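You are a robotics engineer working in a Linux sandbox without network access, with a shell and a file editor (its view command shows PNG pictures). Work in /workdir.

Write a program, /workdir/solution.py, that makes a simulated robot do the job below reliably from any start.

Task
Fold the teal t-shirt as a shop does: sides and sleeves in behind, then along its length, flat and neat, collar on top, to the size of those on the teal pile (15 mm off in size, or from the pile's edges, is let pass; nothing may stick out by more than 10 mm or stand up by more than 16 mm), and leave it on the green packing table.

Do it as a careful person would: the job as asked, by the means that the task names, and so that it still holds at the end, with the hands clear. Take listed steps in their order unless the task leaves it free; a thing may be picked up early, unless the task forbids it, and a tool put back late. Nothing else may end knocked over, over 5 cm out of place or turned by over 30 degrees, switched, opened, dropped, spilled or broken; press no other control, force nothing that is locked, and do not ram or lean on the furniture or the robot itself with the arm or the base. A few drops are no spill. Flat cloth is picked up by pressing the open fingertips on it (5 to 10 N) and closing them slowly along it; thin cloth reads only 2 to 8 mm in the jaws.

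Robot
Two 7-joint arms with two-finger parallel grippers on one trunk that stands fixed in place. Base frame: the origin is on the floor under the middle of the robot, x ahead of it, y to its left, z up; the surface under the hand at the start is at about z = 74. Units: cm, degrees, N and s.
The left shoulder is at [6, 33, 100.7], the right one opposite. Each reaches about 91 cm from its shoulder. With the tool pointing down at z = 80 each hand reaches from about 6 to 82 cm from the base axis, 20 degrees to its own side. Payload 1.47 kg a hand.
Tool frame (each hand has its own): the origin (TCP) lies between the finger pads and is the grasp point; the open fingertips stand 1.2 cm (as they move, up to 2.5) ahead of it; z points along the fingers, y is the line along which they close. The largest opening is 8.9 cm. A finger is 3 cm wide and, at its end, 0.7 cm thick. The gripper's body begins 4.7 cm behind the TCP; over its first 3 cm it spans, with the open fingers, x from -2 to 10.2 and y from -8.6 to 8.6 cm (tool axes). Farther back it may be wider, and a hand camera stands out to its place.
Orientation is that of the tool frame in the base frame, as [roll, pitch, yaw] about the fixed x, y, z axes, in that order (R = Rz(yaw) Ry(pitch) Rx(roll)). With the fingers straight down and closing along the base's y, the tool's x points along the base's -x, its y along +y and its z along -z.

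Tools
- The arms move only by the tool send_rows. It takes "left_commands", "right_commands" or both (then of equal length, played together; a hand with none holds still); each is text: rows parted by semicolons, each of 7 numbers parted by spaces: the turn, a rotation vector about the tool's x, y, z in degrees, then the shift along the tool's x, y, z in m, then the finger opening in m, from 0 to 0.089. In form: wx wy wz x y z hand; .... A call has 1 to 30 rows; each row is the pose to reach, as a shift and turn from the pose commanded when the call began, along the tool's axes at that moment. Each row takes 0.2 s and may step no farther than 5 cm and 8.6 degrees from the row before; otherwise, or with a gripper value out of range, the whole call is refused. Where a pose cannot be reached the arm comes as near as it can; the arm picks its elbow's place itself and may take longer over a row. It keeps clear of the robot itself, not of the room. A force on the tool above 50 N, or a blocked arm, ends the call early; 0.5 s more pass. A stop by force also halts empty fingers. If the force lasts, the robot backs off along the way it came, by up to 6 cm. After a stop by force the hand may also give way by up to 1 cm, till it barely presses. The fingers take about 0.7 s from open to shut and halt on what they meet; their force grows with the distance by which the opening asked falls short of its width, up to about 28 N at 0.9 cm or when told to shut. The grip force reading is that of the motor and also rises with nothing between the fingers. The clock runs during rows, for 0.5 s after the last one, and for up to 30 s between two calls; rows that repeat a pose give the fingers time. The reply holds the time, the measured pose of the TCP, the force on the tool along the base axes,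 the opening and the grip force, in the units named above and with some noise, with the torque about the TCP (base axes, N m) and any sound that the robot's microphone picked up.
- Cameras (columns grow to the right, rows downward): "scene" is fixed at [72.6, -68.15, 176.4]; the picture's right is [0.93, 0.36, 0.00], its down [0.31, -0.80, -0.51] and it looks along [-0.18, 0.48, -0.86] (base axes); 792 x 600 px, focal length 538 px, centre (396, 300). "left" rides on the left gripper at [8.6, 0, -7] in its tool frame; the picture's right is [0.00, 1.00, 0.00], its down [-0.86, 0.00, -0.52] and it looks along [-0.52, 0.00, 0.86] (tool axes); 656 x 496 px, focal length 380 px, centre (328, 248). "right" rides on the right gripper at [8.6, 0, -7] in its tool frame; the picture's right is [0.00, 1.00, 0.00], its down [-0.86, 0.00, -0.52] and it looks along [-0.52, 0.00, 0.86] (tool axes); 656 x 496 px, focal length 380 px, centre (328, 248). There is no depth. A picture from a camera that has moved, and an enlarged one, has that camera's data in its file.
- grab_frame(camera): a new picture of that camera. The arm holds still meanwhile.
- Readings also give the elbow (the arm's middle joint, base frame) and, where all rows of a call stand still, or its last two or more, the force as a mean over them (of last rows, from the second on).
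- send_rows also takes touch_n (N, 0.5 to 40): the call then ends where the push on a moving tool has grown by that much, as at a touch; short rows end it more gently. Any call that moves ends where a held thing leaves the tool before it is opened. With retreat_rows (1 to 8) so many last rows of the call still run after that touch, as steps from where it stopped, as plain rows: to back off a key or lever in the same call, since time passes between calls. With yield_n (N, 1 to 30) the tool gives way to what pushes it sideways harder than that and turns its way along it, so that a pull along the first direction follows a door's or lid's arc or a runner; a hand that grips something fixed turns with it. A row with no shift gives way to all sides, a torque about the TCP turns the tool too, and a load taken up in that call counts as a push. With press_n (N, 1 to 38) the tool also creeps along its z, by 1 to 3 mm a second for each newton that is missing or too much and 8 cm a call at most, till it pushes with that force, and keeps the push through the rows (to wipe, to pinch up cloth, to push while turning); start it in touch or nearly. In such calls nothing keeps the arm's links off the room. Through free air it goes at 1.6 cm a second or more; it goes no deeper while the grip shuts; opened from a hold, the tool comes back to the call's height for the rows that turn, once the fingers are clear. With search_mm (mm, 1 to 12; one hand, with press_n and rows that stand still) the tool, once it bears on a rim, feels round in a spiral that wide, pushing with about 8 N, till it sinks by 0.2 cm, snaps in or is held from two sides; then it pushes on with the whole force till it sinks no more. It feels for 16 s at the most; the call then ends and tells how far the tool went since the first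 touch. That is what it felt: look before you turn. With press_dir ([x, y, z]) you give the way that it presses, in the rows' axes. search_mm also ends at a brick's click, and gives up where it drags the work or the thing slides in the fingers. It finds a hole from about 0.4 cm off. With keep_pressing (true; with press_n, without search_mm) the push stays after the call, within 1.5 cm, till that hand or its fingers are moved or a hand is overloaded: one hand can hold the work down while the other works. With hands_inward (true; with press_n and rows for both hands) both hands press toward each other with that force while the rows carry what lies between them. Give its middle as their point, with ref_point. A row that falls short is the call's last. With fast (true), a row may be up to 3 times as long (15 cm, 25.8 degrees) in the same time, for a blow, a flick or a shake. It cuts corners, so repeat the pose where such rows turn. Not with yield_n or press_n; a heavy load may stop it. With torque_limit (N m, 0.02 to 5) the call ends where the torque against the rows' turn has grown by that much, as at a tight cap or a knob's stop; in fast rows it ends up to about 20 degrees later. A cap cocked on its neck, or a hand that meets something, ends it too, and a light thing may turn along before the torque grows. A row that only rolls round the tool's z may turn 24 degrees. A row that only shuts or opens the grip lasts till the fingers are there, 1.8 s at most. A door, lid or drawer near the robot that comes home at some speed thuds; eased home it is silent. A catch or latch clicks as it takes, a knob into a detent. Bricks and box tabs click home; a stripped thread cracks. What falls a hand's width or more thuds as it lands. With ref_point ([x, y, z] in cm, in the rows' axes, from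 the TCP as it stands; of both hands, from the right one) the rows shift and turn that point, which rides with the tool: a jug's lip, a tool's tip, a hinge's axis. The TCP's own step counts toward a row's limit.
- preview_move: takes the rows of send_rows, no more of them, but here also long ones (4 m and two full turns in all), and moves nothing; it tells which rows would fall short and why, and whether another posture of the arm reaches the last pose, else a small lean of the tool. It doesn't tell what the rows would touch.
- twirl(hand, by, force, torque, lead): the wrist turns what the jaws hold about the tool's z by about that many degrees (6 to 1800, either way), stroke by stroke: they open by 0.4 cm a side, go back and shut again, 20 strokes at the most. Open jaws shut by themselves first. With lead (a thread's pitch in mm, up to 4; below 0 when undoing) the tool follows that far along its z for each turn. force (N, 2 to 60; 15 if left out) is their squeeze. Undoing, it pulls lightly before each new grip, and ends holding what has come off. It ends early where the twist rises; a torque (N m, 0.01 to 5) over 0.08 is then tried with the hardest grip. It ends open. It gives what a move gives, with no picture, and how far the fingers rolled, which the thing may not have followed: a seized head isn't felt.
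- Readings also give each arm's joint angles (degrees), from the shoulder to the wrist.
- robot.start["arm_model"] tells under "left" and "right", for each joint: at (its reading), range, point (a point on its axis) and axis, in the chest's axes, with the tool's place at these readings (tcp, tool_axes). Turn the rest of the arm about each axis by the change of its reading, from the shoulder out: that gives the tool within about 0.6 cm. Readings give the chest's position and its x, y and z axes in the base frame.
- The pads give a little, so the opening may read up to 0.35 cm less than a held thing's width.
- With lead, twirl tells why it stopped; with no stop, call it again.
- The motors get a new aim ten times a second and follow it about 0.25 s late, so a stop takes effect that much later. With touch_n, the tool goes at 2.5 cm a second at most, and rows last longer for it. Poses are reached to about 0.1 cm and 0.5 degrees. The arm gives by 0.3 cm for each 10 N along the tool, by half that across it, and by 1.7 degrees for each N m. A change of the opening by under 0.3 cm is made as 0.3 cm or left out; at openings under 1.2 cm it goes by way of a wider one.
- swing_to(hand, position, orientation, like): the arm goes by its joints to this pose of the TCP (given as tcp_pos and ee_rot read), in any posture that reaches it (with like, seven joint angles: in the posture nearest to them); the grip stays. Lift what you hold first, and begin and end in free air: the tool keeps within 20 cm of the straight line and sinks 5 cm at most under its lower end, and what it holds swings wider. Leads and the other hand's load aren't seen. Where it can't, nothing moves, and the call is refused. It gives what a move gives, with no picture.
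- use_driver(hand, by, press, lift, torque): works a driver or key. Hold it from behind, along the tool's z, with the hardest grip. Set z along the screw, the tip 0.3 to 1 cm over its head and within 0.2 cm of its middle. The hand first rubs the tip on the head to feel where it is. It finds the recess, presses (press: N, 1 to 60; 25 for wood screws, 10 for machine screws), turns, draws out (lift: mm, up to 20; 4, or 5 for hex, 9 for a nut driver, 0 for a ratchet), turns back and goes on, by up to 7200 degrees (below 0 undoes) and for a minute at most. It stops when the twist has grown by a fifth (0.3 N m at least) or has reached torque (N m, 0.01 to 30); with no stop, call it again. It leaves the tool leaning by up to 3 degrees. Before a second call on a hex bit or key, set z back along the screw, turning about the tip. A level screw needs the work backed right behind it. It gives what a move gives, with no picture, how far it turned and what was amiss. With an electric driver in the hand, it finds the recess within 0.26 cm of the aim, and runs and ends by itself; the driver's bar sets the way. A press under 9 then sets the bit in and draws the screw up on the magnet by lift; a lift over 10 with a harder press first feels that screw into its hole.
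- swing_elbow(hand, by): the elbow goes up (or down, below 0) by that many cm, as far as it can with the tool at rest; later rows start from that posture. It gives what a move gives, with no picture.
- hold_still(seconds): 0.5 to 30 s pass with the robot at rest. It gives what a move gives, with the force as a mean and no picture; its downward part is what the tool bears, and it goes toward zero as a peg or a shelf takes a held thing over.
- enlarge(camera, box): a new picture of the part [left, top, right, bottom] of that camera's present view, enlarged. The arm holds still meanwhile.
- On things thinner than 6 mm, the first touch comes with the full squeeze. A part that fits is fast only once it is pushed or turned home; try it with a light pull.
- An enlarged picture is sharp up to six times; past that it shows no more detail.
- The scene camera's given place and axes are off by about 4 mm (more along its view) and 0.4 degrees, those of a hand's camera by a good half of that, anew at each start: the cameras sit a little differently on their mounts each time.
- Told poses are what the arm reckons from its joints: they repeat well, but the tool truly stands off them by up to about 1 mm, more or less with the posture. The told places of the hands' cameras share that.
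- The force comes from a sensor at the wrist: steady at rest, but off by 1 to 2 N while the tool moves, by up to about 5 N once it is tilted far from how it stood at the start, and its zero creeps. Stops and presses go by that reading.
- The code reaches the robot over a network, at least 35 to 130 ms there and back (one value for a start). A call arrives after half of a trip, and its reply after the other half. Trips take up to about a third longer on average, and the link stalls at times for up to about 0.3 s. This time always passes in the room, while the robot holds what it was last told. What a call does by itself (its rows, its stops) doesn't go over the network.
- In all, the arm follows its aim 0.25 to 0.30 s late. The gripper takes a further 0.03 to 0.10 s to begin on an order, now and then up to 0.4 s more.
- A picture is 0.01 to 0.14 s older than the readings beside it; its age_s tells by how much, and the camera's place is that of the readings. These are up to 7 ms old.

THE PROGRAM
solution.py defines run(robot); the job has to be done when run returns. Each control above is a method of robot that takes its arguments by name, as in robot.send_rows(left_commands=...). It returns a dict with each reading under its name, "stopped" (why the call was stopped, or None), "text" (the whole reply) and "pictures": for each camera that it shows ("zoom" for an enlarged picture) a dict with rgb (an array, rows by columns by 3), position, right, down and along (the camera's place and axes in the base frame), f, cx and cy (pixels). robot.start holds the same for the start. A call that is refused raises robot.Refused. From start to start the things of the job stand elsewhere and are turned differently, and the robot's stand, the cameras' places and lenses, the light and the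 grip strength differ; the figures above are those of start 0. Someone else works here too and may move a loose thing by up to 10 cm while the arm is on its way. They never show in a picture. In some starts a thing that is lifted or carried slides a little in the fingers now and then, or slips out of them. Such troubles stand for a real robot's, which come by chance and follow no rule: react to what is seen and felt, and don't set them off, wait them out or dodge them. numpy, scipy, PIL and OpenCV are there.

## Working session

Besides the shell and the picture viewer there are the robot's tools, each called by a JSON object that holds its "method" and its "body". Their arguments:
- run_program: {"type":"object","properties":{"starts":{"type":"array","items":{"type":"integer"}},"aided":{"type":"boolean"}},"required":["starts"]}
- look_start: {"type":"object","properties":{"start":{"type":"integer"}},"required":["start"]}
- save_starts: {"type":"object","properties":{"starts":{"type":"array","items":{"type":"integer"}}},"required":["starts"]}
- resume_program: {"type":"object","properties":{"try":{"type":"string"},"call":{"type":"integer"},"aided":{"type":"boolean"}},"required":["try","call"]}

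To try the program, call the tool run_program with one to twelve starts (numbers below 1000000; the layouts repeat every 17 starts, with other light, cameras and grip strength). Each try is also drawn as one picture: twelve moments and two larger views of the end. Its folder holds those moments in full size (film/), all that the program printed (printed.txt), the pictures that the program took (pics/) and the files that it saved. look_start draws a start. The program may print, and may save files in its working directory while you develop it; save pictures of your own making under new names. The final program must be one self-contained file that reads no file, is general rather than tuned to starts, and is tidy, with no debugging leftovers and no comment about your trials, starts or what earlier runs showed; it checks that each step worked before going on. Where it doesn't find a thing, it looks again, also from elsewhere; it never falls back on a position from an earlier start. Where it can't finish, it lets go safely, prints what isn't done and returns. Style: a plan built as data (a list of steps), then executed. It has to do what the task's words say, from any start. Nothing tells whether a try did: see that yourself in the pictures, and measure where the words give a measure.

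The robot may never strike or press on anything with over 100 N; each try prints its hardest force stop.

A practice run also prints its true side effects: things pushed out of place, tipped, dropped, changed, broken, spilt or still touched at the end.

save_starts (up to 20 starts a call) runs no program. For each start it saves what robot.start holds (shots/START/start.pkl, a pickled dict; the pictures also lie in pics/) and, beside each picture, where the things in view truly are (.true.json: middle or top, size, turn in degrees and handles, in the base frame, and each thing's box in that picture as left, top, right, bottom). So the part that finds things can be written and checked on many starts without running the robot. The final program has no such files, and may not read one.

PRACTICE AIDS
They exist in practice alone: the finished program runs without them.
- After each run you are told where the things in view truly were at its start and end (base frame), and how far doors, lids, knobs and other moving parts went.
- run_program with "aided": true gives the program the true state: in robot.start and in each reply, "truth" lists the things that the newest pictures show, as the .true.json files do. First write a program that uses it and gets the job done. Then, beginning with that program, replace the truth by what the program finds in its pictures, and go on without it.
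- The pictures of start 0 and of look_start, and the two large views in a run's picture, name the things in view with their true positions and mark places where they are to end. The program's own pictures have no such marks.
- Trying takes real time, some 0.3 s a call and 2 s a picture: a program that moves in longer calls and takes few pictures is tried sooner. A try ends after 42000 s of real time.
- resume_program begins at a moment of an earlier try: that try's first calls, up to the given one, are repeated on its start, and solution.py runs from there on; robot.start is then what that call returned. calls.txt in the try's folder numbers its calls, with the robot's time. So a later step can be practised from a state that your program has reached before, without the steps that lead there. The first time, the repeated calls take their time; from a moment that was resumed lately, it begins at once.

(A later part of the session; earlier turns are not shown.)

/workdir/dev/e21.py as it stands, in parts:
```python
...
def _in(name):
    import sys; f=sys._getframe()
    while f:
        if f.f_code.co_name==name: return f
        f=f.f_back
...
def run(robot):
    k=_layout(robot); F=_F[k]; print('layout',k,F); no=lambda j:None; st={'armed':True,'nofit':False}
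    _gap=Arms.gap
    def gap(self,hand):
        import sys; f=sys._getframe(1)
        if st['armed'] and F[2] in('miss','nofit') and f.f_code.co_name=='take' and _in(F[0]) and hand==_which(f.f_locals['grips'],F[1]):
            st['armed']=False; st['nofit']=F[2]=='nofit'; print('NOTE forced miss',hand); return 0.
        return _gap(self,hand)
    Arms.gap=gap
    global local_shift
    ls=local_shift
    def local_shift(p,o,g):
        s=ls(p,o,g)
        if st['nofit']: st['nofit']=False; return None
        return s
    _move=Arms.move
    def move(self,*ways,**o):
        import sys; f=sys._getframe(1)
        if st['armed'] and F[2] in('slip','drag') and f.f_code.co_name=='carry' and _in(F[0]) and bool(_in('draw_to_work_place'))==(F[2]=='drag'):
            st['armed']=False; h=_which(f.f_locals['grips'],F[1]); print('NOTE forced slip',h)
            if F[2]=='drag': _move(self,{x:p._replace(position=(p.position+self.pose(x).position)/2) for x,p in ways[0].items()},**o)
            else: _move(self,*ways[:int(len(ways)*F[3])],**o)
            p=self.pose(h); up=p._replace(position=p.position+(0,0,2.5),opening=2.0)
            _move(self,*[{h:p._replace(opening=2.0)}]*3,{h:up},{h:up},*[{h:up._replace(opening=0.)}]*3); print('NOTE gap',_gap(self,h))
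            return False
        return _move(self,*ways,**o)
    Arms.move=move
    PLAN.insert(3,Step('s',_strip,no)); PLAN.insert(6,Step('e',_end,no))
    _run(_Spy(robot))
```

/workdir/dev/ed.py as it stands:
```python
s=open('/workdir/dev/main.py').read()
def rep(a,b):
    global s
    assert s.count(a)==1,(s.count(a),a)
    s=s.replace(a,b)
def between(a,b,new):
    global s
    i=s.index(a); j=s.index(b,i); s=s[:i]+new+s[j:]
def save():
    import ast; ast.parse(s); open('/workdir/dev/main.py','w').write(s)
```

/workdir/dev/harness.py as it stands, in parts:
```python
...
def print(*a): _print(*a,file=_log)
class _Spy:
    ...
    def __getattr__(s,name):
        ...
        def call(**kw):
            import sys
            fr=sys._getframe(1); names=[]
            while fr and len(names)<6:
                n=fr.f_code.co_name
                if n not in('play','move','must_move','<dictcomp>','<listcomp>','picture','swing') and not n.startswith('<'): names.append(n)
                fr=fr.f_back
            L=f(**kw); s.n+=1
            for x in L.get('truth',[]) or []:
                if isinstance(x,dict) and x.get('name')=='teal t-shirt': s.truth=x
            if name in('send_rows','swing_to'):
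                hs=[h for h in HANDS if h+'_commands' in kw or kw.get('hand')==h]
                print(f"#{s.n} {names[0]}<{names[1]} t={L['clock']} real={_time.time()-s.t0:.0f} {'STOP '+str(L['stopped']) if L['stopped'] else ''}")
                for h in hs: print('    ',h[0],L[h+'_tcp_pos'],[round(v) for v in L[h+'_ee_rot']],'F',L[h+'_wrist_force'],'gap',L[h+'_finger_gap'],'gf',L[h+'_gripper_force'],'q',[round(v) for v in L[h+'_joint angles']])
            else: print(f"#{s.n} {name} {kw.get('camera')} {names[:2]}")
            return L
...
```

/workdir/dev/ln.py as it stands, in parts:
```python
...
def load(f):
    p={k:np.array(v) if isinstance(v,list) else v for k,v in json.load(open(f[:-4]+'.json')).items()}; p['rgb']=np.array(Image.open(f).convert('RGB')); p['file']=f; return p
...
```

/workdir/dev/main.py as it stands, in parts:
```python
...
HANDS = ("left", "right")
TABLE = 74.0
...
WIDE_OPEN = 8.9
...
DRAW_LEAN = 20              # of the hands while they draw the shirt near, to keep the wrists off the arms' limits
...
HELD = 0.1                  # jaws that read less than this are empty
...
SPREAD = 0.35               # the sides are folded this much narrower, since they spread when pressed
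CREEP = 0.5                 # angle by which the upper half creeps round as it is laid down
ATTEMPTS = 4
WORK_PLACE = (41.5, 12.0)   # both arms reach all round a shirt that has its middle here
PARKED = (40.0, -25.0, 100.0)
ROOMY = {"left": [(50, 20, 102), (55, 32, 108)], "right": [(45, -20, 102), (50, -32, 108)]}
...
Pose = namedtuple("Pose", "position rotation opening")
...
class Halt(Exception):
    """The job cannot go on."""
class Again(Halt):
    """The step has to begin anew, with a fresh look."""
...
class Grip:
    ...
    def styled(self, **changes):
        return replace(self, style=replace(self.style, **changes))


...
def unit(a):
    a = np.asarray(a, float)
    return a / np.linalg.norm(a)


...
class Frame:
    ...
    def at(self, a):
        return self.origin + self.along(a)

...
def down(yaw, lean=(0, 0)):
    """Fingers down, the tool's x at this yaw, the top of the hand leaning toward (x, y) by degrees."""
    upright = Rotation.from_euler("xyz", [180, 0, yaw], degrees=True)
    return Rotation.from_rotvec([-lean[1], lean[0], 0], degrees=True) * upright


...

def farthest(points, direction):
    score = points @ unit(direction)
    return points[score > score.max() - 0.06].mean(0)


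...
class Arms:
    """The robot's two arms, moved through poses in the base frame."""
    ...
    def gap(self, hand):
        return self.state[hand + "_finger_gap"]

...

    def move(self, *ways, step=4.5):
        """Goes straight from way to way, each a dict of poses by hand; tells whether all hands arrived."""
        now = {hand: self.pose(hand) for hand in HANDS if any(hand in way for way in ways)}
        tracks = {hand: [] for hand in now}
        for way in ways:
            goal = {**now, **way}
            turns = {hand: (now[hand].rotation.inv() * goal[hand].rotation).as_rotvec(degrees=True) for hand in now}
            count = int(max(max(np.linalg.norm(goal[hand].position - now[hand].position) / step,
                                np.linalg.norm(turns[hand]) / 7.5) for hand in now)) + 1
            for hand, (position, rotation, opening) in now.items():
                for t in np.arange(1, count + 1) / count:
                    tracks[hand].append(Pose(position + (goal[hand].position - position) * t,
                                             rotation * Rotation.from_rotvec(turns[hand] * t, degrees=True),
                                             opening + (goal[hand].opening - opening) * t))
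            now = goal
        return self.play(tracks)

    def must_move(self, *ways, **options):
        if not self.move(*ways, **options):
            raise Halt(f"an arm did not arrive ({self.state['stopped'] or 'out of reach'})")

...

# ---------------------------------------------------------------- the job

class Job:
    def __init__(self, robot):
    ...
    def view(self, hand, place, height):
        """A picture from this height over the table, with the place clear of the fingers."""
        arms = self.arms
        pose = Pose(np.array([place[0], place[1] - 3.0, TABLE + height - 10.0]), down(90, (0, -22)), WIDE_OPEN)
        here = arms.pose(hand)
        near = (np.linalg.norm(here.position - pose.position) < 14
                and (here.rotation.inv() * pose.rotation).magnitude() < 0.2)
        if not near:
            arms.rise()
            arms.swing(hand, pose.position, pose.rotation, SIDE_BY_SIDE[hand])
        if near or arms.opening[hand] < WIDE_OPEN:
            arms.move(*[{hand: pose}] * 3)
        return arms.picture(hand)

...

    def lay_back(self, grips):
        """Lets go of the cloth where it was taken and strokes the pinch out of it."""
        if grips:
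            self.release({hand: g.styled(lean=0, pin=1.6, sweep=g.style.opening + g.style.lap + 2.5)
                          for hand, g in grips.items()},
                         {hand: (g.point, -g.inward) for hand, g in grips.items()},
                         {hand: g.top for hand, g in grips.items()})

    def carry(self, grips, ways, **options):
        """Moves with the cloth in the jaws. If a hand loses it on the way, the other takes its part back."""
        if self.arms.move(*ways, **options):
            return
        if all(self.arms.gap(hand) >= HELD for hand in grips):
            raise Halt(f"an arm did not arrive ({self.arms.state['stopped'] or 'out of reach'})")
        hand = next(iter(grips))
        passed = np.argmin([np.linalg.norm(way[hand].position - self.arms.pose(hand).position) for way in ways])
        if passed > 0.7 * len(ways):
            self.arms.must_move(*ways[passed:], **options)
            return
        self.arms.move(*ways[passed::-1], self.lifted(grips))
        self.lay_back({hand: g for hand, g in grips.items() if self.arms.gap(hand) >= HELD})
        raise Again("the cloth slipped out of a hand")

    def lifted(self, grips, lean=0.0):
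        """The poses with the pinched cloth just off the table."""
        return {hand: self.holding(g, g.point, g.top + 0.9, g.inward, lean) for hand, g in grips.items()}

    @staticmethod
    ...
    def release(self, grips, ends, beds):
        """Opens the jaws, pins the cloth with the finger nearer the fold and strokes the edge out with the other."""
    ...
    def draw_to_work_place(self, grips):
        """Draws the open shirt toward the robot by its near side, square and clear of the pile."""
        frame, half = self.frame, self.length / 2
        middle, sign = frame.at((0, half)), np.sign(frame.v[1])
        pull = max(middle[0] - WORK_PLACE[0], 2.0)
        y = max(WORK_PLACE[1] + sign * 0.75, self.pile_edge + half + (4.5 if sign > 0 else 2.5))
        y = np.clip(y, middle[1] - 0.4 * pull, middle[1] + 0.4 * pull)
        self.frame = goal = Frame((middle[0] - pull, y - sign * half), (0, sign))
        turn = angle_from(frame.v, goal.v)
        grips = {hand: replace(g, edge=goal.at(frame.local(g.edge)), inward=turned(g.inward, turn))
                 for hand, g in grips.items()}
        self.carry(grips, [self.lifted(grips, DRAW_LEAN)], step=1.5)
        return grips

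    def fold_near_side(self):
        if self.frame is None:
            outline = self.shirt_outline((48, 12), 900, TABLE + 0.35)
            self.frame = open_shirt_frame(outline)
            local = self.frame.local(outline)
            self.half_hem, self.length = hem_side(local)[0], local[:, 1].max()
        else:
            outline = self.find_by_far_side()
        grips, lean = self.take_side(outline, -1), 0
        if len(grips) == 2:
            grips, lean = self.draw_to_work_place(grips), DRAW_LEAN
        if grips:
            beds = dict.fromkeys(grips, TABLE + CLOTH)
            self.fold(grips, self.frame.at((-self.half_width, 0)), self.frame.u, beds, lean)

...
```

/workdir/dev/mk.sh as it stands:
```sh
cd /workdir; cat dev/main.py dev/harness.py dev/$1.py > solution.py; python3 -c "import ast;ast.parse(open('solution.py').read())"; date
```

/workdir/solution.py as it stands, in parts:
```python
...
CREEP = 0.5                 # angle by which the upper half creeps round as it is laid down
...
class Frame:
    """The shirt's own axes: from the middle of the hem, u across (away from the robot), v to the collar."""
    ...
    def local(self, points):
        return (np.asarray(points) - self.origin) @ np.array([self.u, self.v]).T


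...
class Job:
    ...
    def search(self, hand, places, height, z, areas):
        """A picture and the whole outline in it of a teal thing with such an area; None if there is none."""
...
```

```bash
cd /workdir && cat > dev/skew.py <<'E'
import sys,glob,re,pickle,os; sys.path[:0]=['/workdir/dev']
import numpy as np, main as S
rows=[]
for run in sorted(sum((glob.glob('/workdir/runs/'+a) for a in sys.argv[1:]),[])):
    try: ps,o,v,t=pickle.load(open(run+'/survey_end.pkl','rb')); ps0,o0,v0,t0=pickle.load(open(run+'/survey_strip.pkl','rb'))
    except Exception: continue
    src=open(run+'/solution.py').read(); m=re.search(r'^CREEP = ([\d.]+)',src,re.M); c=float(m[1]) if m else 0
    # true hem corners and neck of the strip; the neck at the end, in the strip's true axes
    C=np.array(t0['corners'])[:,:2]; F=S.Frame(o0,v0); L=F.local(C); hem=C[np.argsort(L[:,1])[:2]].mean(0)
    F=S.Frame(hem,np.array(t0['neck'][:2])-hem)
    hm=F.local(np.mean(t['own_corners'][:2],0)[:2])-F.local(np.mean(t0['own_corners'][:2],0)[:2])
    n=F.local(t['neck'][:2]); rows.append((c,np.sign(v[1]),n[0]-hm[0],n[1]-hm[1]))
    print(os.path.basename(run),'creep',c,'N+' if v[1]>0 else 'N-','neck',(n-hm).round(1),'hem moved',hm.round(1))
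R=np.array(rows)
for c in np.unique(R[:,0]):
    for s in(1,-1):
        x=R[(R[:,0]==c)&(R[:,1]==s)]
        if len(x): print(c,s,len(x),x[:,2:].mean(0).round(2),x[:,2:].std(0).round(2))
E
python3 dev/skew.py '032*' '033*' '035_start[0-6]'; grep -h "PIN_FORCE =\|STROKE_TILT =" runs/033_start0/solution.py runs/032_start0/solution.py
```

```text
032_start0 creep 0 N- neck [-0.7  2.2] hem moved [ 0.7 -0.2]
032_start10 creep 0 N+ neck [0.9 1.6] hem moved [-0.4  0. ]
032_start12 creep 0 N+ neck [0.8 2.5] hem moved [-0.3 -0.3]
032_start14 creep 0 N- neck [0.4 2.2] hem moved [ 0.1 -0.2]
032_start16 creep 0 N+ neck [0.5 2.1] hem moved [-0.3  0. ]
032_start3 creep 0 N+ neck [-0.3  2.1] hem moved [ 0.5 -0.1]
032_start4 creep 0 N- neck [-0.5  1.4] hem moved [0.5 0.2]
032_start5 creep 0 N+ neck [1.1 2. ] hem moved [-0.3 -0.1]
032_start6 creep 0 N+ neck [0.6 2.4] hem moved [ 0.3 -0.3]
032_start8 creep 0 N- neck [-0.1  1.3] hem moved [ 0.4 -0.1]
033_start0 creep 1.0 N- neck [0.2 2.4] hem moved [ 0.2 -0.1]
033_start10 creep 1.0 N+ neck [0.4 2.2] hem moved [-0.4  0.1]
033_start103 creep 1.0 N+ neck [0.4 2.2] hem moved [-0.4 -0.3]
033_start104 creep 1.0 N- neck [-0.1  2.7] hem moved [ 0.1 -0.3]
033_start109 creep 1.0 N+ neck [0.7 2.3] hem moved [-0.4 -0.5]
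033_start111 creep 1.0 N- neck [-0.2  2.3] hem moved [ 0.7 -0. ]
033_start113 creep 1.0 N+ neck [0.6 2.8] hem moved [-0.5 -0.4]
033_start115 creep 1.0 N- neck [0.3 2.2] hem moved [ 0.2 -0.3]
033_start12 creep 1.0 N+ neck [0.1 2.5] hem moved [-0.4 -0.2]
033_start16 creep 1.0 N+ neck [0.4 2.3] hem moved [-0.7 -0.2]
033_start4 creep 1.0 N- neck [-0.3  1.8] hem moved [-1.2 -1. ]
033_start6 creep 1.0 N+ neck [0.2 1.3] hem moved [-0.4  0.1]
035_start0 creep 0.5 N- neck [-0.4  2. ] hem moved [ 0.4 -0.1]
035_start2 creep 0.5 N- neck [-0.4  1.9] hem moved [ 0.4 -0. ]
035_start3 creep 0.5 N+ neck [-0.3  2.2] hem moved [-0.3 -0. ]
035_start4 creep 0.5 N- neck [0.8 1.4] hem moved [-0.3  0.2]
035_start5 creep 0.5 N+ neck [1.  3.4] hem moved [ 0.  -0.9]
035_start6 creep 0.5 N+ neck [1.6 2.8] hem moved [-0.7 -0.7]
0.0 1 6 [0.61 2.13] [0.45 0.29]
0.0 -1 4 [-0.19  1.76] [0.43 0.4 ]
0.5 1 3 [0.75 2.82] [0.79 0.5 ]
0.5 -1 3 [0.01 1.77] [0.58 0.29]
1.0 1 7 [0.42 2.21] [0.17 0.43]
1.0 -1 5 [-0.02  2.28] [0.22 0.3 ]
PIN_FORCE = 4.0
STROKE_TILT = 10            # keeps the stroking finger lighter on the cloth than the one that holds it down
PIN_FORCE = 4.0
STROKE_TILT = 10            # keeps the stroking finger lighter on the cloth than the one that holds it down
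```

```bash
cd /workdir && cat > /tmp/p.py <<'E'
exec(open('/workdir/dev/ed.py').read())
rep("CREEP = 0.5                 #","CREEP = 0.75                #")
rep('''PARKED = (40.0''','''SHOULDERS = {"left": (6.0, 33.0), "right": (6.0, -33.0)}
PARKED = (40.0''')
rep('''def farthest(points, direction):''','''def within_reach(hand, point, least, most):
    """The nearest point whose distance from the hand's shoulder lies between these."""
    out = np.subtract(point, SHOULDERS[hand])
    return SHOULDERS[hand] + unit(out) * np.clip(np.linalg.norm(out), least, most)


def farthest(points, direction):''')
rep('''    def move(self, *ways, step=4.5):''','''    def travel(self, *ways, step=4.5):''')
between("    def must_move(self, *ways, **options):","\n\n# ---------------------------------------------------------------- the job",'''    def nearest(self, ways):
        """The index of the way that the hands have come to."""
        return int(np.argmin([sum(np.linalg.norm(pose.position - self.pose(hand).position)
                                  for hand, pose in way.items()) for way in ways]))

    def lost_hold(self):
        return "left the tool" in (self.state["stopped"] or "")

    def move(self, *ways):
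        """Travels, and goes on where a call ends only because cloth has come off the fingers."""
        for _ in range(ATTEMPTS):
            if self.travel(*ways):
                return True
            if not self.lost_hold():
                break
            ways = ways[self.nearest(ways):]
        return False

    def failure(self):
        return Halt(f"an arm did not arrive ({self.state['stopped'] or 'out of reach'})")

    def must_move(self, *ways):
        if not self.move(*ways):
            raise self.failure()

    def rise(self, z=92.0):
        """Takes each hand that is lower straight up to this height."""
        poses = {hand: self.pose(hand) for hand in HANDS}
        way = {hand: pose._replace(position=np.array([*within_reach(hand, pose.position[:2], 32, 62), z]))
               for hand, pose in poses.items() if pose.position[2] < z - 1}
        if way:
            self.move(way)
''')
rep('''        pose = Pose(np.array([place[0], place[1] - 3.0, TABLE + height - 10.0]), down(90, (0, -22)), WIDE_OPEN)
''','''        x, y = within_reach(hand, np.subtract(place, (0, 3)), 20, 78 - 0.55 * height)
        pose = Pose(np.array([x, y, TABLE + height - 10.0]), down(90, (0, -22)), WIDE_OPEN)
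''')
between("    def lay_back(self, grips):","    def lifted(self",'''    def lay_back(self, grips):
        """Lets go of the cloth where it was taken and strokes the pinch out of it, as far as the arms can."""
        if not grips:
            return
        ends = {hand: (g.point, -g.inward) for hand, g in grips.items()}
        grips = {hand: g.styled(lean=0, pin=1.6, sweep=g.style.opening + g.style.lap + 2.5) for hand, g in grips.items()}
        with suppress(Halt):
            self.release(grips, ends, {hand: g.top for hand, g in grips.items()})

    def still_held(self, grips):
        return {hand: g for hand, g in grips.items() if self.arms.gap(hand) >= HELD}

    def carry(self, grips, ways):
        """Moves with the cloth in the jaws. If a hand loses it early on, the other takes its part back."""
        if self.arms.travel(*ways):
            return
        held, passed = self.still_held(grips), self.arms.nearest(ways)
        if len(held) == len(grips) and not self.arms.lost_hold():
            raise self.arms.failure()
        if len(held) == len(grips) or passed > 0.7 * len(ways):
            self.arms.must_move(*ways[passed:])
            return
        self.arms.move(*ways[passed::-1], self.lifted(grips))
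        self.lay_back(held)
        raise Again("the cloth slipped out of a hand")

''')
rep('''        self.carry(grips, [self.lifted(grips, DRAW_LEAN)], step=1.5)
        return grips
''','''        way = self.lifted(grips, DRAW_LEAN)
        if self.arms.travel(way, step=1.5):
            return grips
        self.lay_back({hand: replace(g, edge=g.edge + (self.arms.pose(hand).position - way[hand].position)[:2])
                       for hand, g in grips.items()})
        raise Again("the shirt did not come all the way")
''')
rep('''        pull = max(middle[0] - WORK_PLACE[0], 2.0)
''','''        pull = middle[0] - WORK_PLACE[0]
''')
rep('''        if len(grips) == 2:
            grips, lean''','''        if len(grips) == 2 and self.frame.at((0, self.length / 2))[0] > WORK_PLACE[0] + 1.5:
            grips, lean''')
save()
E
python3 /tmp/p.py && awk 'length>120{print FILENAME": "NR": "$0}' dev/main.py; grep -n "step=\|\*\*options" dev/main.py
python3 - <<'E'
s=open('/workdir/dev/e21.py').read()
i=s.index('_F='); j=s.index('def _in')
s=s[:i]+'''_F={10:('fold_near_side','cuff','miss'),16:('fold_near_side','cuff','nofit'),11:('fold_near_side','cuff','nofit'),13:('fold_near_side','cuff','nofit'),
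    14:('fold_far_side','cuff','nofit'),15:('fold_near_side','cuff','miss'),12:('fold_near_side','hem','drag',.5),9:('fold_near_side','cuff','drag',.5),
    6:('fold_far_side','hem','miss'),7:('fold_length','right','miss'),1:('fold_near_side','hem','nofit'),8:('fold_far_side','hem','nofit')}
'''+s[j:]
s=s.replace('_move=Arms.move','_move=Arms.travel').replace('Arms.move=move','Arms.travel=move')
s=s.replace("f.f_code.co_name=='carry' and _in(F[0]) and bool(_in('draw_to_work_place'))==(F[2]=='drag')","f.f_code.co_name=={'slip':'carry','drag':'draw_to_work_place'}[F[2]] and _in(F[0])")
s=s.replace("p._replace(position=(p.position+self.pose(x).position)/2)","p._replace(position=(p.position+self.pose(x).position)/2,rotation=Rotation.concatenate([p.rotation,self.pose(x).rotation]).mean())")
open('/workdir/dev/e22.py','w').write(s)
h=open('/workdir/dev/harness.py').read().replace("'play','move',","'play','travel','move',"); open('/workdir/dev/harness.py','w').write(h)
E
bash dev/mk.sh e22
```

```text
dev/main.py: 607:         grips = {hand: g.styled(lean=0, pin=1.6, sweep=g.style.opening + g.style.lap + 2.5) for hand, g in grips.items()}
419:    def play(self, tracks, **options):
424:            self.state = self.robot.send_rows(**commands, **options)
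432:    def travel(self, *ways, step=4.5):
732:        if self.arms.travel(way, step=1.5):
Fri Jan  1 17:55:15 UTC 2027
```

```bash
cd /workdir && cat > /tmp/p.py <<'E'
exec(open('/workdir/dev/ed.py').read())
rep('''        grips = {hand: g.styled(lean=0, pin=1.6, sweep=g.style.opening + g.style.lap + 2.5) for hand, g in grips.items()}
''','''        grips = {hand: g.styled(lean=0, pin=1.6, sweep=g.style.opening + g.style.lap + 2.5)
                 for hand, g in grips.items()}
''')
save()
E
python3 /tmp/p.py; python3 -m pyflakes dev/main.py 2>&1 | head; bash dev/mk.sh e22
```

```text
python3.13: No module named pyflakes
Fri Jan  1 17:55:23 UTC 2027
```

{"method": "run_program", "body": {"starts": [27,33,28,30,31,32,29,26,23,24,18,25], "aided": true}}

```text
start 27: the program ran to its end; ended at 170 s after 114 calls; force stops 0; side effects: none; picture: runs/036_start27/film.png
truly, at the start (base frame, cm): green packing table top [52.4, 8.0, 74.0], turned 90.0 degrees; teal t-shirt middle [47.7, 13.5, 74.2], its own corners (two of the hem, then the upper outer ends) [[64.4, -5.7, 74.2], [34.3, -8.2, 74.3], [23.9, 21.7, 74.3], [69.8, 25.5, 74.3]], the middle of its top edge [46.2, 31.4, 74.2], 100% lying open; folded teal t-shirt middle [37.0, -26.3, 77.0], turned -84.0 degrees; folded teal t-shirt middle [37.6, -25.5, 75.0], turned -86.0 degrees; yellow polishing cloth middle [68.5, 55.1, 76.3], its own corners [[65.3, 56.4, 74.7], [66.2, 48.8, 74.1], [70.3, 59.1, 78.3], [73.0, 69.0, 73.7]], 22% lying open; white laundry tub middle [67.2, -28.1, 78.2], turned -82.0 degrees
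truly, at the end (base frame, cm): green packing table top [52.4, 8.0, 74.0], turned 90.0 degrees; teal t-shirt middle [41.5, 2.7, 75.0], its own corners (two of the hem, then the upper outer ends) [[44.6, -7.9, 75.9], [36.6, -7.6, 75.2], [45.0, 1.9, 76.1], [46.1, 1.0, 74.9]], the middle of its top edge [41.4, -5.5, 74.6], 31% lying open; folded teal t-shirt middle [37.0, -26.3, 77.0], turned -84.0 degrees; folded teal t-shirt middle [37.6, -25.5, 75.0], turned -86.0 degrees; white laundry tub middle [67.2, -28.1, 78.2], turned -82.0 degrees

start 33: the program crashed; ended at 0 s after 0 calls; force stops 0; side effects: none; picture: runs/036_start33/film.png
truly, at the start (base frame, cm): green packing table top [52.4, 8.0, 74.0], turned 90.0 degrees; teal t-shirt middle [47.7, 13.5, 74.2], its own corners (two of the hem, then the upper outer ends) [[61.0, -8.2, 74.2], [31.0, -5.7, 74.3], [25.6, 25.5, 74.3], [71.5, 21.7, 74.3]], the middle of its top edge [49.2, 31.4, 74.2], 100% lying open; folded teal t-shirt middle [37.2, -23.3, 77.0], turned -94.0 degrees; folded teal t-shirt middle [37.8, -22.8, 75.0], turned -97.0 degrees; yellow polishing cloth middle [68.5, 55.1, 76.3], its own corners [[65.3, 56.4, 74.7], [66.2, 48.8, 74.1], [70.3, 59.1, 78.3], [73.0, 69.0, 73.7]], 22% lying open
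truly, at the end (base frame, cm): green packing table top [52.4, 8.0, 74.0], turned 90.0 degrees; teal t-shirt middle [47.7, 13.5, 74.2], its own corners (two of the hem, then the upper outer ends) [[61.0, -8.2, 74.2], [31.0, -5.7, 74.3], [25.6, 25.5, 74.3], [71.5, 21.7, 74.3]], the middle of its top edge [49.2, 31.4, 74.2], 100% lying open; folded teal t-shirt middle [37.2, -23.3, 77.0], turned -94.0 degrees; folded teal t-shirt middle [37.8, -22.8, 75.0], turned -97.0 degrees; yellow polishing cloth middle [68.5, 55.1, 76.3], its own corners [[65.3, 56.4, 74.7], [66.2, 48.8, 74.1], [70.3, 59.1, 78.3], [73.0, 69.0, 73.7]], 22% lying open
Traceback (most recent call last):
  File "solution.py", line 941, in run
    k=_layout(robot); F=_F[k]; print('layout',k,F); no=lambda j:None; st={'armed':True,'nofit':False}
                        ~~^^^
KeyError: 2

start 28: the program ran to its end; ended at 153 s after 108 calls; force stops 0; side effects: none; picture: runs/036_start28/film.png
truly, at the start (base frame, cm): green packing table top [57.5, 3.0, 74.0], turned 90.0 degrees; teal t-shirt middle [52.7, 8.5, 74.2], its own corners (two of the hem, then the upper outer ends) [[67.3, -12.4, 74.2], [37.2, -11.7, 74.3], [29.9, 19.1, 74.3], [76.0, 18.1, 74.3]], the middle of its top edge [53.1, 26.5, 74.2], 100% lying open; folded teal t-shirt middle [40.4, -28.4, 77.0], turned -87.0 degrees; folded teal t-shirt middle [41.0, -27.8, 75.0], turned -89.0 degrees; yellow polishing cloth middle [73.5, 50.1, 76.3], its own corners [[70.3, 51.3, 74.7], [71.2, 43.7, 74.1], [75.3, 54.1, 78.3], [78.0, 63.9, 73.7]], 22% lying open
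truly, at the end (base frame, cm): green packing table top [57.5, 3.0, 74.0], turned 90.0 degrees; teal t-shirt middle [41.5, 2.7, 75.0], its own corners (two of the hem, then the upper outer ends) [[45.0, -7.9, 75.1], [36.1, -7.9, 75.3], [45.6, 2.0, 75.4], [37.5, 1.6, 74.5]], the middle of its top edge [41.3, -5.8, 74.6], 30% lying open; folded teal t-shirt middle [40.4, -28.4, 77.0], turned -87.0 degrees; folded teal t-shirt middle [41.0, -27.8, 75.0], turned -89.0 degrees; white laundry tub middle [73.8, -35.2, 78.2], turned -86.0 degrees

start 30: the program ran to its end; ended at 160 s after 102 calls; force stops 0; side effects: none; picture: runs/036_start30/film.png
truly, at the start (base frame, cm): green packing table top [52.4, 8.0, 74.0], turned 90.0 degrees; teal t-shirt middle [47.7, 12.6, 74.2], its own corners (two of the hem, then the upper outer ends) [[31.2, 31.9, 74.2], [61.3, 34.1, 74.3], [71.4, 4.1, 74.3], [25.5, 0.8, 74.3]], the middle of its top edge [49.0, -5.4, 74.2], 100% lying open; folded teal t-shirt middle [34.6, -24.7, 77.0], turned -88.0 degrees; folded teal t-shirt middle [35.2, -24.1, 75.0], turned -91.0 degrees; yellow polishing cloth middle [68.5, 55.1, 76.3], its own corners [[65.3, 56.4, 74.7], [66.2, 48.8, 74.1], [70.3, 59.1, 78.3], [73.0, 69.0, 73.7]], 22% lying open; white laundry tub middle [65.2, -31.4, 78.2], turned -83.0 degrees
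truly, at the end (base frame, cm): green packing table top [52.4, 8.0, 74.0], turned 90.0 degrees; teal t-shirt middle [42.0, 20.6, 75.0], its own corners (two of the hem, then the upper outer ends) [[37.0, 31.3, 75.2], [44.4, 30.6, 75.6], [37.3, 21.9, 75.4], [45.0, 20.3, 75.1]], the middle of its top edge [42.3, 29.0, 74.6], 30% lying open; folded teal t-shirt middle [34.6, -24.7, 77.0], turned -88.0 degrees; folded teal t-shirt middle [35.2, -24.1, 75.0], turned -91.0 degrees; white laundry tub middle [65.2, -31.4, 78.2], turned -83.0 degrees

start 31: the program crashed; ended at 0 s after 0 calls; force stops 0; side effects: none; picture: runs/036_start31/film.png
truly, at the start (base frame, cm): green packing table top [52.5, 8.0, 74.0], turned 90.0 degrees; teal t-shirt middle [47.7, 12.5, 74.2], its own corners (two of the hem, then the upper outer ends) [[33.8, 33.9, 74.2], [63.9, 32.1, 74.3], [70.1, 1.1, 74.3], [24.1, 3.7, 74.3]], the middle of its top edge [46.6, -5.5, 74.2], 100% lying open; yellow polishing cloth middle [68.5, 55.1, 76.3], its own corners [[65.3, 56.3, 74.7], [66.2, 48.7, 74.1], [70.3, 59.1, 78.3], [73.0, 68.9, 73.7]], 22% lying open; folded teal t-shirt middle [33.9, -23.9, 77.0], turned -87.0 degrees; folded teal t-shirt middle [34.5, -23.4, 75.0], turned -90.0 degrees
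truly, at the end (base frame, cm): green packing table top [52.5, 8.0, 74.0], turned 90.0 degrees; teal t-shirt middle [47.7, 12.5, 74.2], its own corners (two of the hem, then the upper outer ends) [[33.8, 33.9, 74.2], [63.9, 32.1, 74.3], [70.1, 1.1, 74.3], [24.1, 3.7, 74.3]], the middle of its top edge [46.6, -5.5, 74.2], 100% lying open; yellow polishing cloth middle [68.5, 55.1, 76.3], its own corners [[65.3, 56.3, 74.7], [66.2, 48.7, 74.1], [70.3, 59.1, 78.3], [73.0, 68.9, 73.7]], 22% lying open; folded teal t-shirt middle [33.9, -23.9, 77.0], turned -87.0 degrees; folded teal t-shirt middle [34.5, -23.4, 75.0], turned -90.0 degrees
Traceback (most recent call last):
  File "solution.py", line 941, in run
    k=_layout(robot); F=_F[k]; print('layout',k,F); no=lambda j:None; st={'armed':True,'nofit':False}
                        ~~^^^
KeyError: 0

start 32: the program crashed; ended at 0 s after 0 calls; force stops 0; side effects: none; picture: runs/036_start32/film.png
truly, at the start (base frame, cm): green packing table top [52.5, 8.0, 74.0], turned 90.0 degrees; teal t-shirt middle [47.7, 12.5, 74.2], its own corners (two of the hem, then the upper outer ends) [[33.7, 33.8, 74.2], [63.8, 32.2, 74.3], [70.2, 1.2, 74.3], [24.2, 3.6, 74.3]], the middle of its top edge [46.8, -5.5, 74.2], 100% lying open; folded teal t-shirt middle [32.9, -25.6, 77.0], turned -88.0 degrees; folded teal t-shirt middle [33.5, -25.1, 75.0], turned -91.0 degrees; white laundry tub middle [65.7, -27.4, 78.2], turned -88.0 degrees; yellow polishing cloth middle [68.5, 55.1, 76.3], its own corners [[65.3, 56.3, 74.7], [66.2, 48.7, 74.1], [70.3, 59.1, 78.3], [73.0, 68.9, 73.7]], 22% lying open
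truly, at the end (base frame, cm): green packing table top [52.5, 8.0, 74.0], turned 90.0 degrees; teal t-shirt middle [47.7, 12.5, 74.2], its own corners (two of the hem, then the upper outer ends) [[33.7, 33.8, 74.2], [63.8, 32.2, 74.3], [70.2, 1.2, 74.3], [24.2, 3.6, 74.3]], the middle of its top edge [46.8, -5.5, 74.2], 100% lying open; folded teal t-shirt middle [32.9, -25.6, 77.0], turned -88.0 degrees; folded teal t-shirt middle [33.5, -25.1, 75.0], turned -91.0 degrees; white laundry tub middle [65.7, -27.4, 78.2], turned -88.0 degrees; yellow polishing cloth middle [68.5, 55.1, 76.3], its own corners [[65.3, 56.3, 74.7], [66.2, 48.7, 74.1], [70.3, 59.1, 78.3], [73.0, 68.9, 73.7]], 22% lying open
Traceback (most recent call last):
  File "solution.py", line 941, in run
    k=_layout(robot); F=_F[k]; print('layout',k,F); no=lambda j:None; st={'armed':True,'nofit':False}
                        ~~^^^
KeyError: 0

start 29: the program ran to its end; ended at 188 s after 120 calls; force stops 0; side effects: none; picture: runs/036_start29/film.png
truly, at the start (base frame, cm): green packing table top [52.5, 8.0, 74.0], turned 90.0 degrees; teal t-shirt middle [47.7, 13.5, 74.2], its own corners (two of the hem, then the upper outer ends) [[61.7, -7.8, 74.2], [31.6, -6.2, 74.3], [25.3, 24.8, 74.3], [71.3, 22.4, 74.3]], the middle of its top edge [48.7, 31.5, 74.2], 100% lying open; folded teal t-shirt middle [38.5, -24.0, 77.0], turned -80.0 degrees; folded teal t-shirt middle [38.9, -23.1, 75.0], turned -82.0 degrees
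truly, at the end (base frame, cm): green packing table top [52.5, 8.0, 74.0], turned 90.0 degrees; teal t-shirt middle [41.5, 2.6, 75.0], its own corners (two of the hem, then the upper outer ends) [[44.9, -7.8, 75.2], [36.3, -7.1, 75.5], [45.6, 1.5, 75.6], [37.1, -0.4, 74.8]], the middle of its top edge [40.8, -5.8, 74.6], 30% lying open; folded teal t-shirt middle [38.5, -24.0, 77.0], turned -80.0 degrees; folded teal t-shirt middle [38.9, -23.1, 75.0], turned -82.0 degrees; white laundry tub middle [67.8, -34.8, 78.2], turned -90.0 degrees

start 26: the program ran to its end; ended at 159 s after 116 calls; force stops 0; side effects: none; picture: runs/036_start26/film.png
truly, at the start (base frame, cm): green packing table top [57.4, 8.0, 74.0], turned 90.0 degrees; teal t-shirt middle [52.7, 12.6, 74.2], its own corners (two of the hem, then the upper outer ends) [[39.5, 34.3, 74.2], [69.5, 31.6, 74.3], [74.7, 0.4, 74.3], [28.8, 4.6, 74.3]], the middle of its top edge [51.0, -5.4, 74.2], 100% lying open; folded teal t-shirt middle [44.0, -23.9, 77.0], turned -84.0 degrees; folded teal t-shirt middle [44.6, -23.1, 75.0], turned -87.0 degrees; white laundry tub middle [72.6, -25.7, 78.2], turned -99.0 degrees
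truly, at the end (base frame, cm): green packing table top [57.4, 8.0, 74.0], turned 90.0 degrees; teal t-shirt middle [42.1, 20.8, 75.0], its own corners (two of the hem, then the upper outer ends) [[37.3, 31.8, 75.5], [45.2, 30.7, 75.5], [38.4, 23.2, 74.6], [45.9, 22.1, 75.4]], the middle of its top edge [42.5, 29.0, 74.6], 31% lying open; folded teal t-shirt middle [44.0, -23.9, 77.0], turned -84.0 degrees; folded teal t-shirt middle [44.6, -23.1, 75.0], turned -87.0 degrees; white laundry tub middle [72.6, -25.7, 78.2], turned -99.0 degrees

start 23: the program crashed; ended at 0 s after 0 calls; force stops 0; side effects: none; picture: runs/036_start23/film.png
truly, at the start (base frame, cm): green packing table top [52.5, 8.0, 74.0], turned 90.0 degrees; teal t-shirt middle [47.7, 13.5, 74.2], its own corners (two of the hem, then the upper outer ends) [[63.6, -6.4, 74.2], [33.5, -7.6, 74.3], [24.2, 22.6, 74.3], [70.3, 24.6, 74.3]], the middle of its top edge [46.9, 31.5, 74.2], 100% lying open; folded teal t-shirt middle [39.7, -23.3, 77.0], turned -85.0 degrees; folded teal t-shirt middle [40.2, -22.7, 75.0], turned -88.0 degrees; white laundry tub middle [68.3, -29.3, 78.2], turned -91.0 degrees; yellow polishing cloth middle [68.5, 55.1, 76.3], its own corners [[65.3, 56.3, 74.7], [66.2, 48.7, 74.1], [70.3, 59.1, 78.3], [73.0, 68.9, 73.7]], 22% lying open
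truly, at the end (base frame, cm): green packing table top [52.5, 8.0, 74.0], turned 90.0 degrees; teal t-shirt middle [47.7, 13.5, 74.2], its own corners (two of the hem, then the upper outer ends) [[63.6, -6.4, 74.2], [33.5, -7.6, 74.3], [24.2, 22.6, 74.3], [70.3, 24.6, 74.3]], the middle of its top edge [46.9, 31.5, 74.2], 100% lying open; folded teal t-shirt middle [39.7, -23.3, 77.0], turned -85.0 degrees; folded teal t-shirt middle [40.2, -22.7, 75.0], turned -88.0 degrees; white laundry tub middle [68.3, -29.3, 78.2], turned -91.0 degrees; yellow polishing cloth middle [68.5, 55.1, 76.3], its own corners [[65.3, 56.3, 74.7], [66.2, 48.7, 74.1], [70.3, 59.1, 78.3], [73.0, 68.9, 73.7]], 22% lying open
Traceback (most recent call last):
  File "solution.py", line 941, in run
    k=_layout(robot); F=_F[k]; print('layout',k,F); no=lambda j:None; st={'armed':True,'nofit':False}
                        ~~^^^
KeyError: 0

start 24: the program ran to its end; ended at 156 s after 102 calls; force stops 0; side effects: none; picture: runs/036_start24/film.png
truly, at the start (base frame, cm): green packing table top [52.4, 8.0, 74.0], turned 90.0 degrees; teal t-shirt middle [47.7, 13.5, 74.2], its own corners (two of the hem, then the upper outer ends) [[62.6, -7.1, 74.2], [32.5, -6.9, 74.3], [24.7, 23.8, 74.3], [70.8, 23.5, 74.3]], the middle of its top edge [47.8, 31.5, 74.2], 100% lying open; white laundry tub middle [71.0, -24.7, 78.2], turned -90.0 degrees; folded teal t-shirt middle [33.8, -23.4, 77.0], turned -88.0 degrees; yellow polishing cloth middle [68.5, 55.1, 76.3], its own corners [[65.3, 56.4, 74.7], [66.2, 48.8, 74.1], [70.3, 59.1, 78.3], [73.0, 69.0, 73.7]], 22% lying open
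truly, at the end (base frame, cm): green packing table top [52.4, 8.0, 74.0], turned 90.0 degrees; teal t-shirt middle [41.9, 3.9, 75.0], its own corners (two of the hem, then the upper outer ends) [[43.9, -6.2, 75.0], [36.9, -6.8, 75.5], [46.0, 2.6, 75.4], [38.6, 4.3, 74.5]], the middle of its top edge [41.6, -4.7, 74.6], 30% lying open; folded teal t-shirt middle [33.8, -23.4, 77.0], turned -88.0 degrees; folded teal t-shirt middle [34.4, -22.9, 75.0], turned -90.0 degrees; white laundry tub middle [71.0, -24.7, 78.2], turned -90.0 degrees

start 18: the program crashed; ended at 0 s after 0 calls; force stops 0; side effects: none; picture: runs/036_start18/film.png
truly, at the start (base frame, cm): green packing table top [52.5, 8.0, 74.0], turned 90.0 degrees; teal t-shirt middle [47.7, 13.5, 74.2], its own corners (two of the hem, then the upper outer ends) [[63.5, -6.4, 74.2], [33.5, -7.6, 74.3], [24.3, 22.7, 74.3], [70.3, 24.5, 74.3]], the middle of its top edge [47.0, 31.5, 74.2], 100% lying open; folded teal t-shirt middle [36.7, -23.6, 77.0], turned -89.0 degrees; folded teal t-shirt middle [37.3, -23.1, 75.0], turned -91.0 degrees; yellow polishing cloth middle [68.5, 55.1, 76.3], its own corners [[65.3, 56.3, 74.7], [66.2, 48.7, 74.1], [70.3, 59.1, 78.3], [73.0, 68.9, 73.7]], 22% lying open; white laundry tub middle [63.9, -28.4, 78.2], turned -85.0 degrees
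truly, at the end (base frame, cm): green packing table top [52.5, 8.0, 74.0], turned 90.0 degrees; teal t-shirt middle [47.7, 13.5, 74.2], its own corners (two of the hem, then the upper outer ends) [[63.5, -6.4, 74.2], [33.5, -7.6, 74.3], [24.3, 22.7, 74.3], [70.3, 24.5, 74.3]], the middle of its top edge [47.0, 31.5, 74.2], 100% lying open; folded teal t-shirt middle [36.7, -23.6, 77.0], turned -89.0 degrees; folded teal t-shirt middle [37.3, -23.1, 75.0], turned -91.0 degrees; yellow polishing cloth middle [68.5, 55.1, 76.3], its own corners [[65.3, 56.3, 74.7], [66.2, 48.7, 74.1], [70.3, 59.1, 78.3], [73.0, 68.9, 73.7]], 22% lying open; white laundry tub middle [63.9, -28.4, 78.2], turned -85.0 degrees
Traceback (most recent call last):
  File "solution.py", line 941, in run
    k=_layout(robot); F=_F[k]; print('layout',k,F); no=lambda j:None; st={'armed':True,'nofit':False}
                        ~~^^^
KeyError: 2

start 25: the program ran to its end; ended at 165 s after 112 calls; force stops 0; side effects: none; picture: runs/036_start25/film.png
truly, at the start (base frame, cm): green packing table top [52.4, 8.0, 74.0], turned 90.0 degrees; teal t-shirt middle [47.7, 12.6, 74.2], its own corners (two of the hem, then the upper outer ends) [[32.9, 33.2, 74.2], [63.0, 32.8, 74.3], [70.6, 2.1, 74.3], [24.5, 2.7, 74.3]], the middle of its top edge [47.5, -5.5, 74.2], 100% lying open; folded teal t-shirt middle [36.7, -23.5, 77.0], turned -104.0 degrees; folded teal t-shirt middle [37.1, -23.1, 75.0], turned -106.0 degrees; yellow polishing cloth middle [68.5, 55.1, 76.3], its own corners [[65.3, 56.4, 74.7], [66.2, 48.8, 74.1], [70.3, 59.1, 78.3], [73.0, 69.0, 73.7]], 22% lying open
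truly, at the end (base frame, cm): green packing table top [52.4, 8.0, 74.0], turned 90.0 degrees; teal t-shirt middle [41.5, 21.0, 75.0], its own corners (two of the hem, then the upper outer ends) [[36.5, 31.7, 75.1], [43.6, 31.6, 75.7], [36.5, 21.8, 75.2], [44.8, 21.6, 75.6]], the middle of its top edge [42.2, 28.9, 75.0], 29% lying open; folded teal t-shirt middle [36.7, -23.5, 77.0], turned -104.0 degrees; folded teal t-shirt middle [37.1, -23.1, 75.0], turned -106.0 degrees; white laundry tub middle [65.0, -31.7, 78.2], turned -87.0 degrees
```

```bash
cd /workdir && cp dev/main.py solution.py; for k in 24 25 26 27 28 29 30; do echo "== $k"; grep -E "^layout|NOTE|Looking|Stopped|STOP|shirt meas|shift None|folded" runs/036_start$k/log.txt | tr '\n' '|' | cut -c1-600; echo; done; python3 dev/show.py end '036*'; python3 dev/show.py strip '036*'
```

```text
== 24
layout 6 ('fold_far_side', 'hem', 'miss')|NOTE forced miss right|The shirt measures 17.8 x 18.9 cm; it sticks out by 0.4 cm at most.|The shirt is folded.|

== 25
layout 1 ('fold_near_side', 'hem', 'nofit')|NOTE forced miss left|Looking again: the shirt does not lie as it was seen.|The shirt measures 17.4 x 19.2 cm; it sticks out by 0.4 cm at most.|The shirt is folded.|

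== 26
layout 6 ('fold_far_side', 'hem', 'miss')|NOTE forced miss left|The shirt measures 17.5 x 19.0 cm; it sticks out by 0.6 cm at most.|The shirt is folded.|

== 27
layout 13 ('fold_near_side', 'cuff', 'nofit')|NOTE forced miss left|Looking again: the shirt does not lie as it was seen.|The shirt measures 17.8 x 19.2 cm; it sticks out by 1.0 cm at most.|The shirt is folded.|

== 28
layout 6 ('fold_far_side', 'hem', 'miss')|NOTE forced miss right|The shirt measures 18.3 x 19.0 cm; it sticks out by 0.3 cm at most.|The shirt is folded.|

== 29
layout 9 ('fold_near_side', 'cuff', 'drag', 0.5)|NOTE forced slip left|NOTE gap 0.0|Looking again: the shirt did not come all the way.|The shirt measures 17.6 x 18.7 cm; it sticks out by 0.8 cm at most.|The shirt is folded.|

== 30
layout 15 ('fold_near_side', 'cuff', 'miss')|NOTE forced miss right|The shirt measures 17.5 x 19.1 cm; it sticks out by 0.3 cm at most.|The shirt is folded.|
```

View /workdir/pics/end.png

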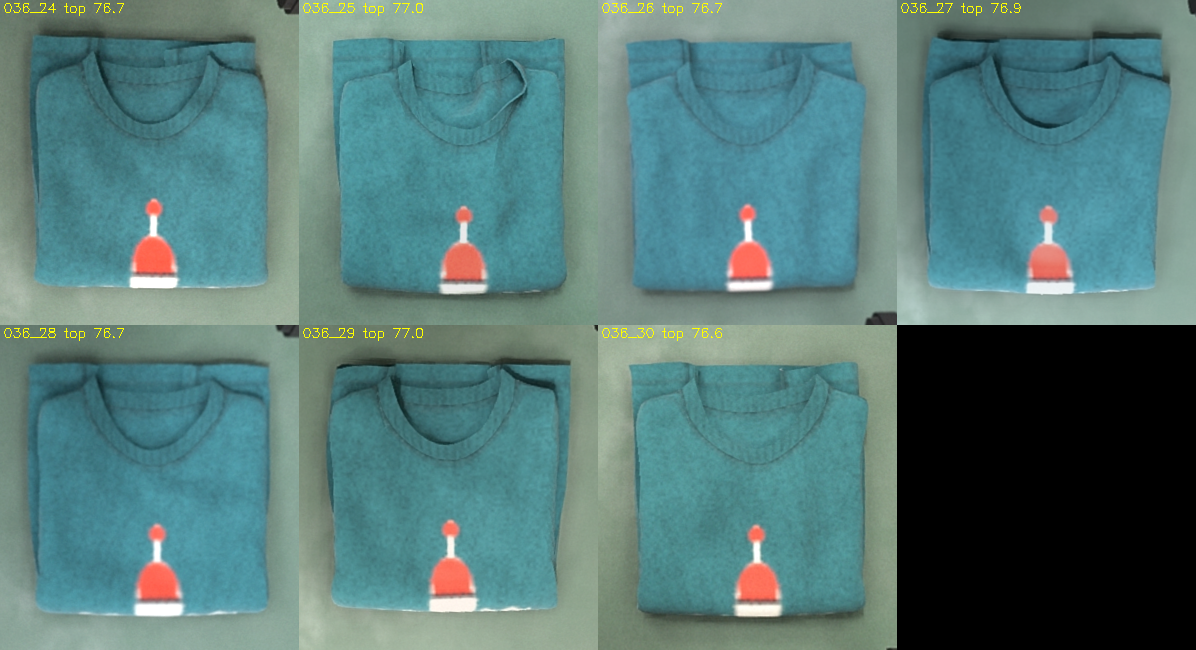

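View /workdir/pics/strip.png

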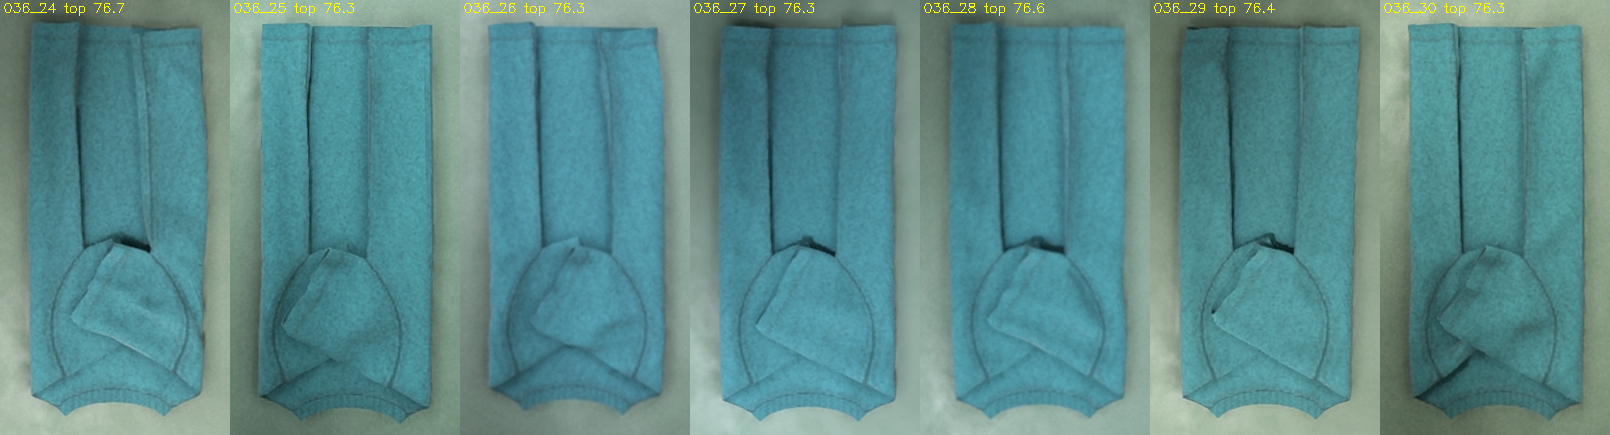

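```bash
cd /workdir && cp dev/main.py solution.py && cp dev/main.py dev/sol_037.py && tail -5 solution.py && wc -l solution.py
```

```text
            print(f"Stopped: {trouble}. Not done: {'; '.join(step.name for step in PLAN[index:])}.")
            with suppress(Halt, robot.Refused):
                job.let_go()
            return
    print("The shirt is folded.")
854 solution.py
```

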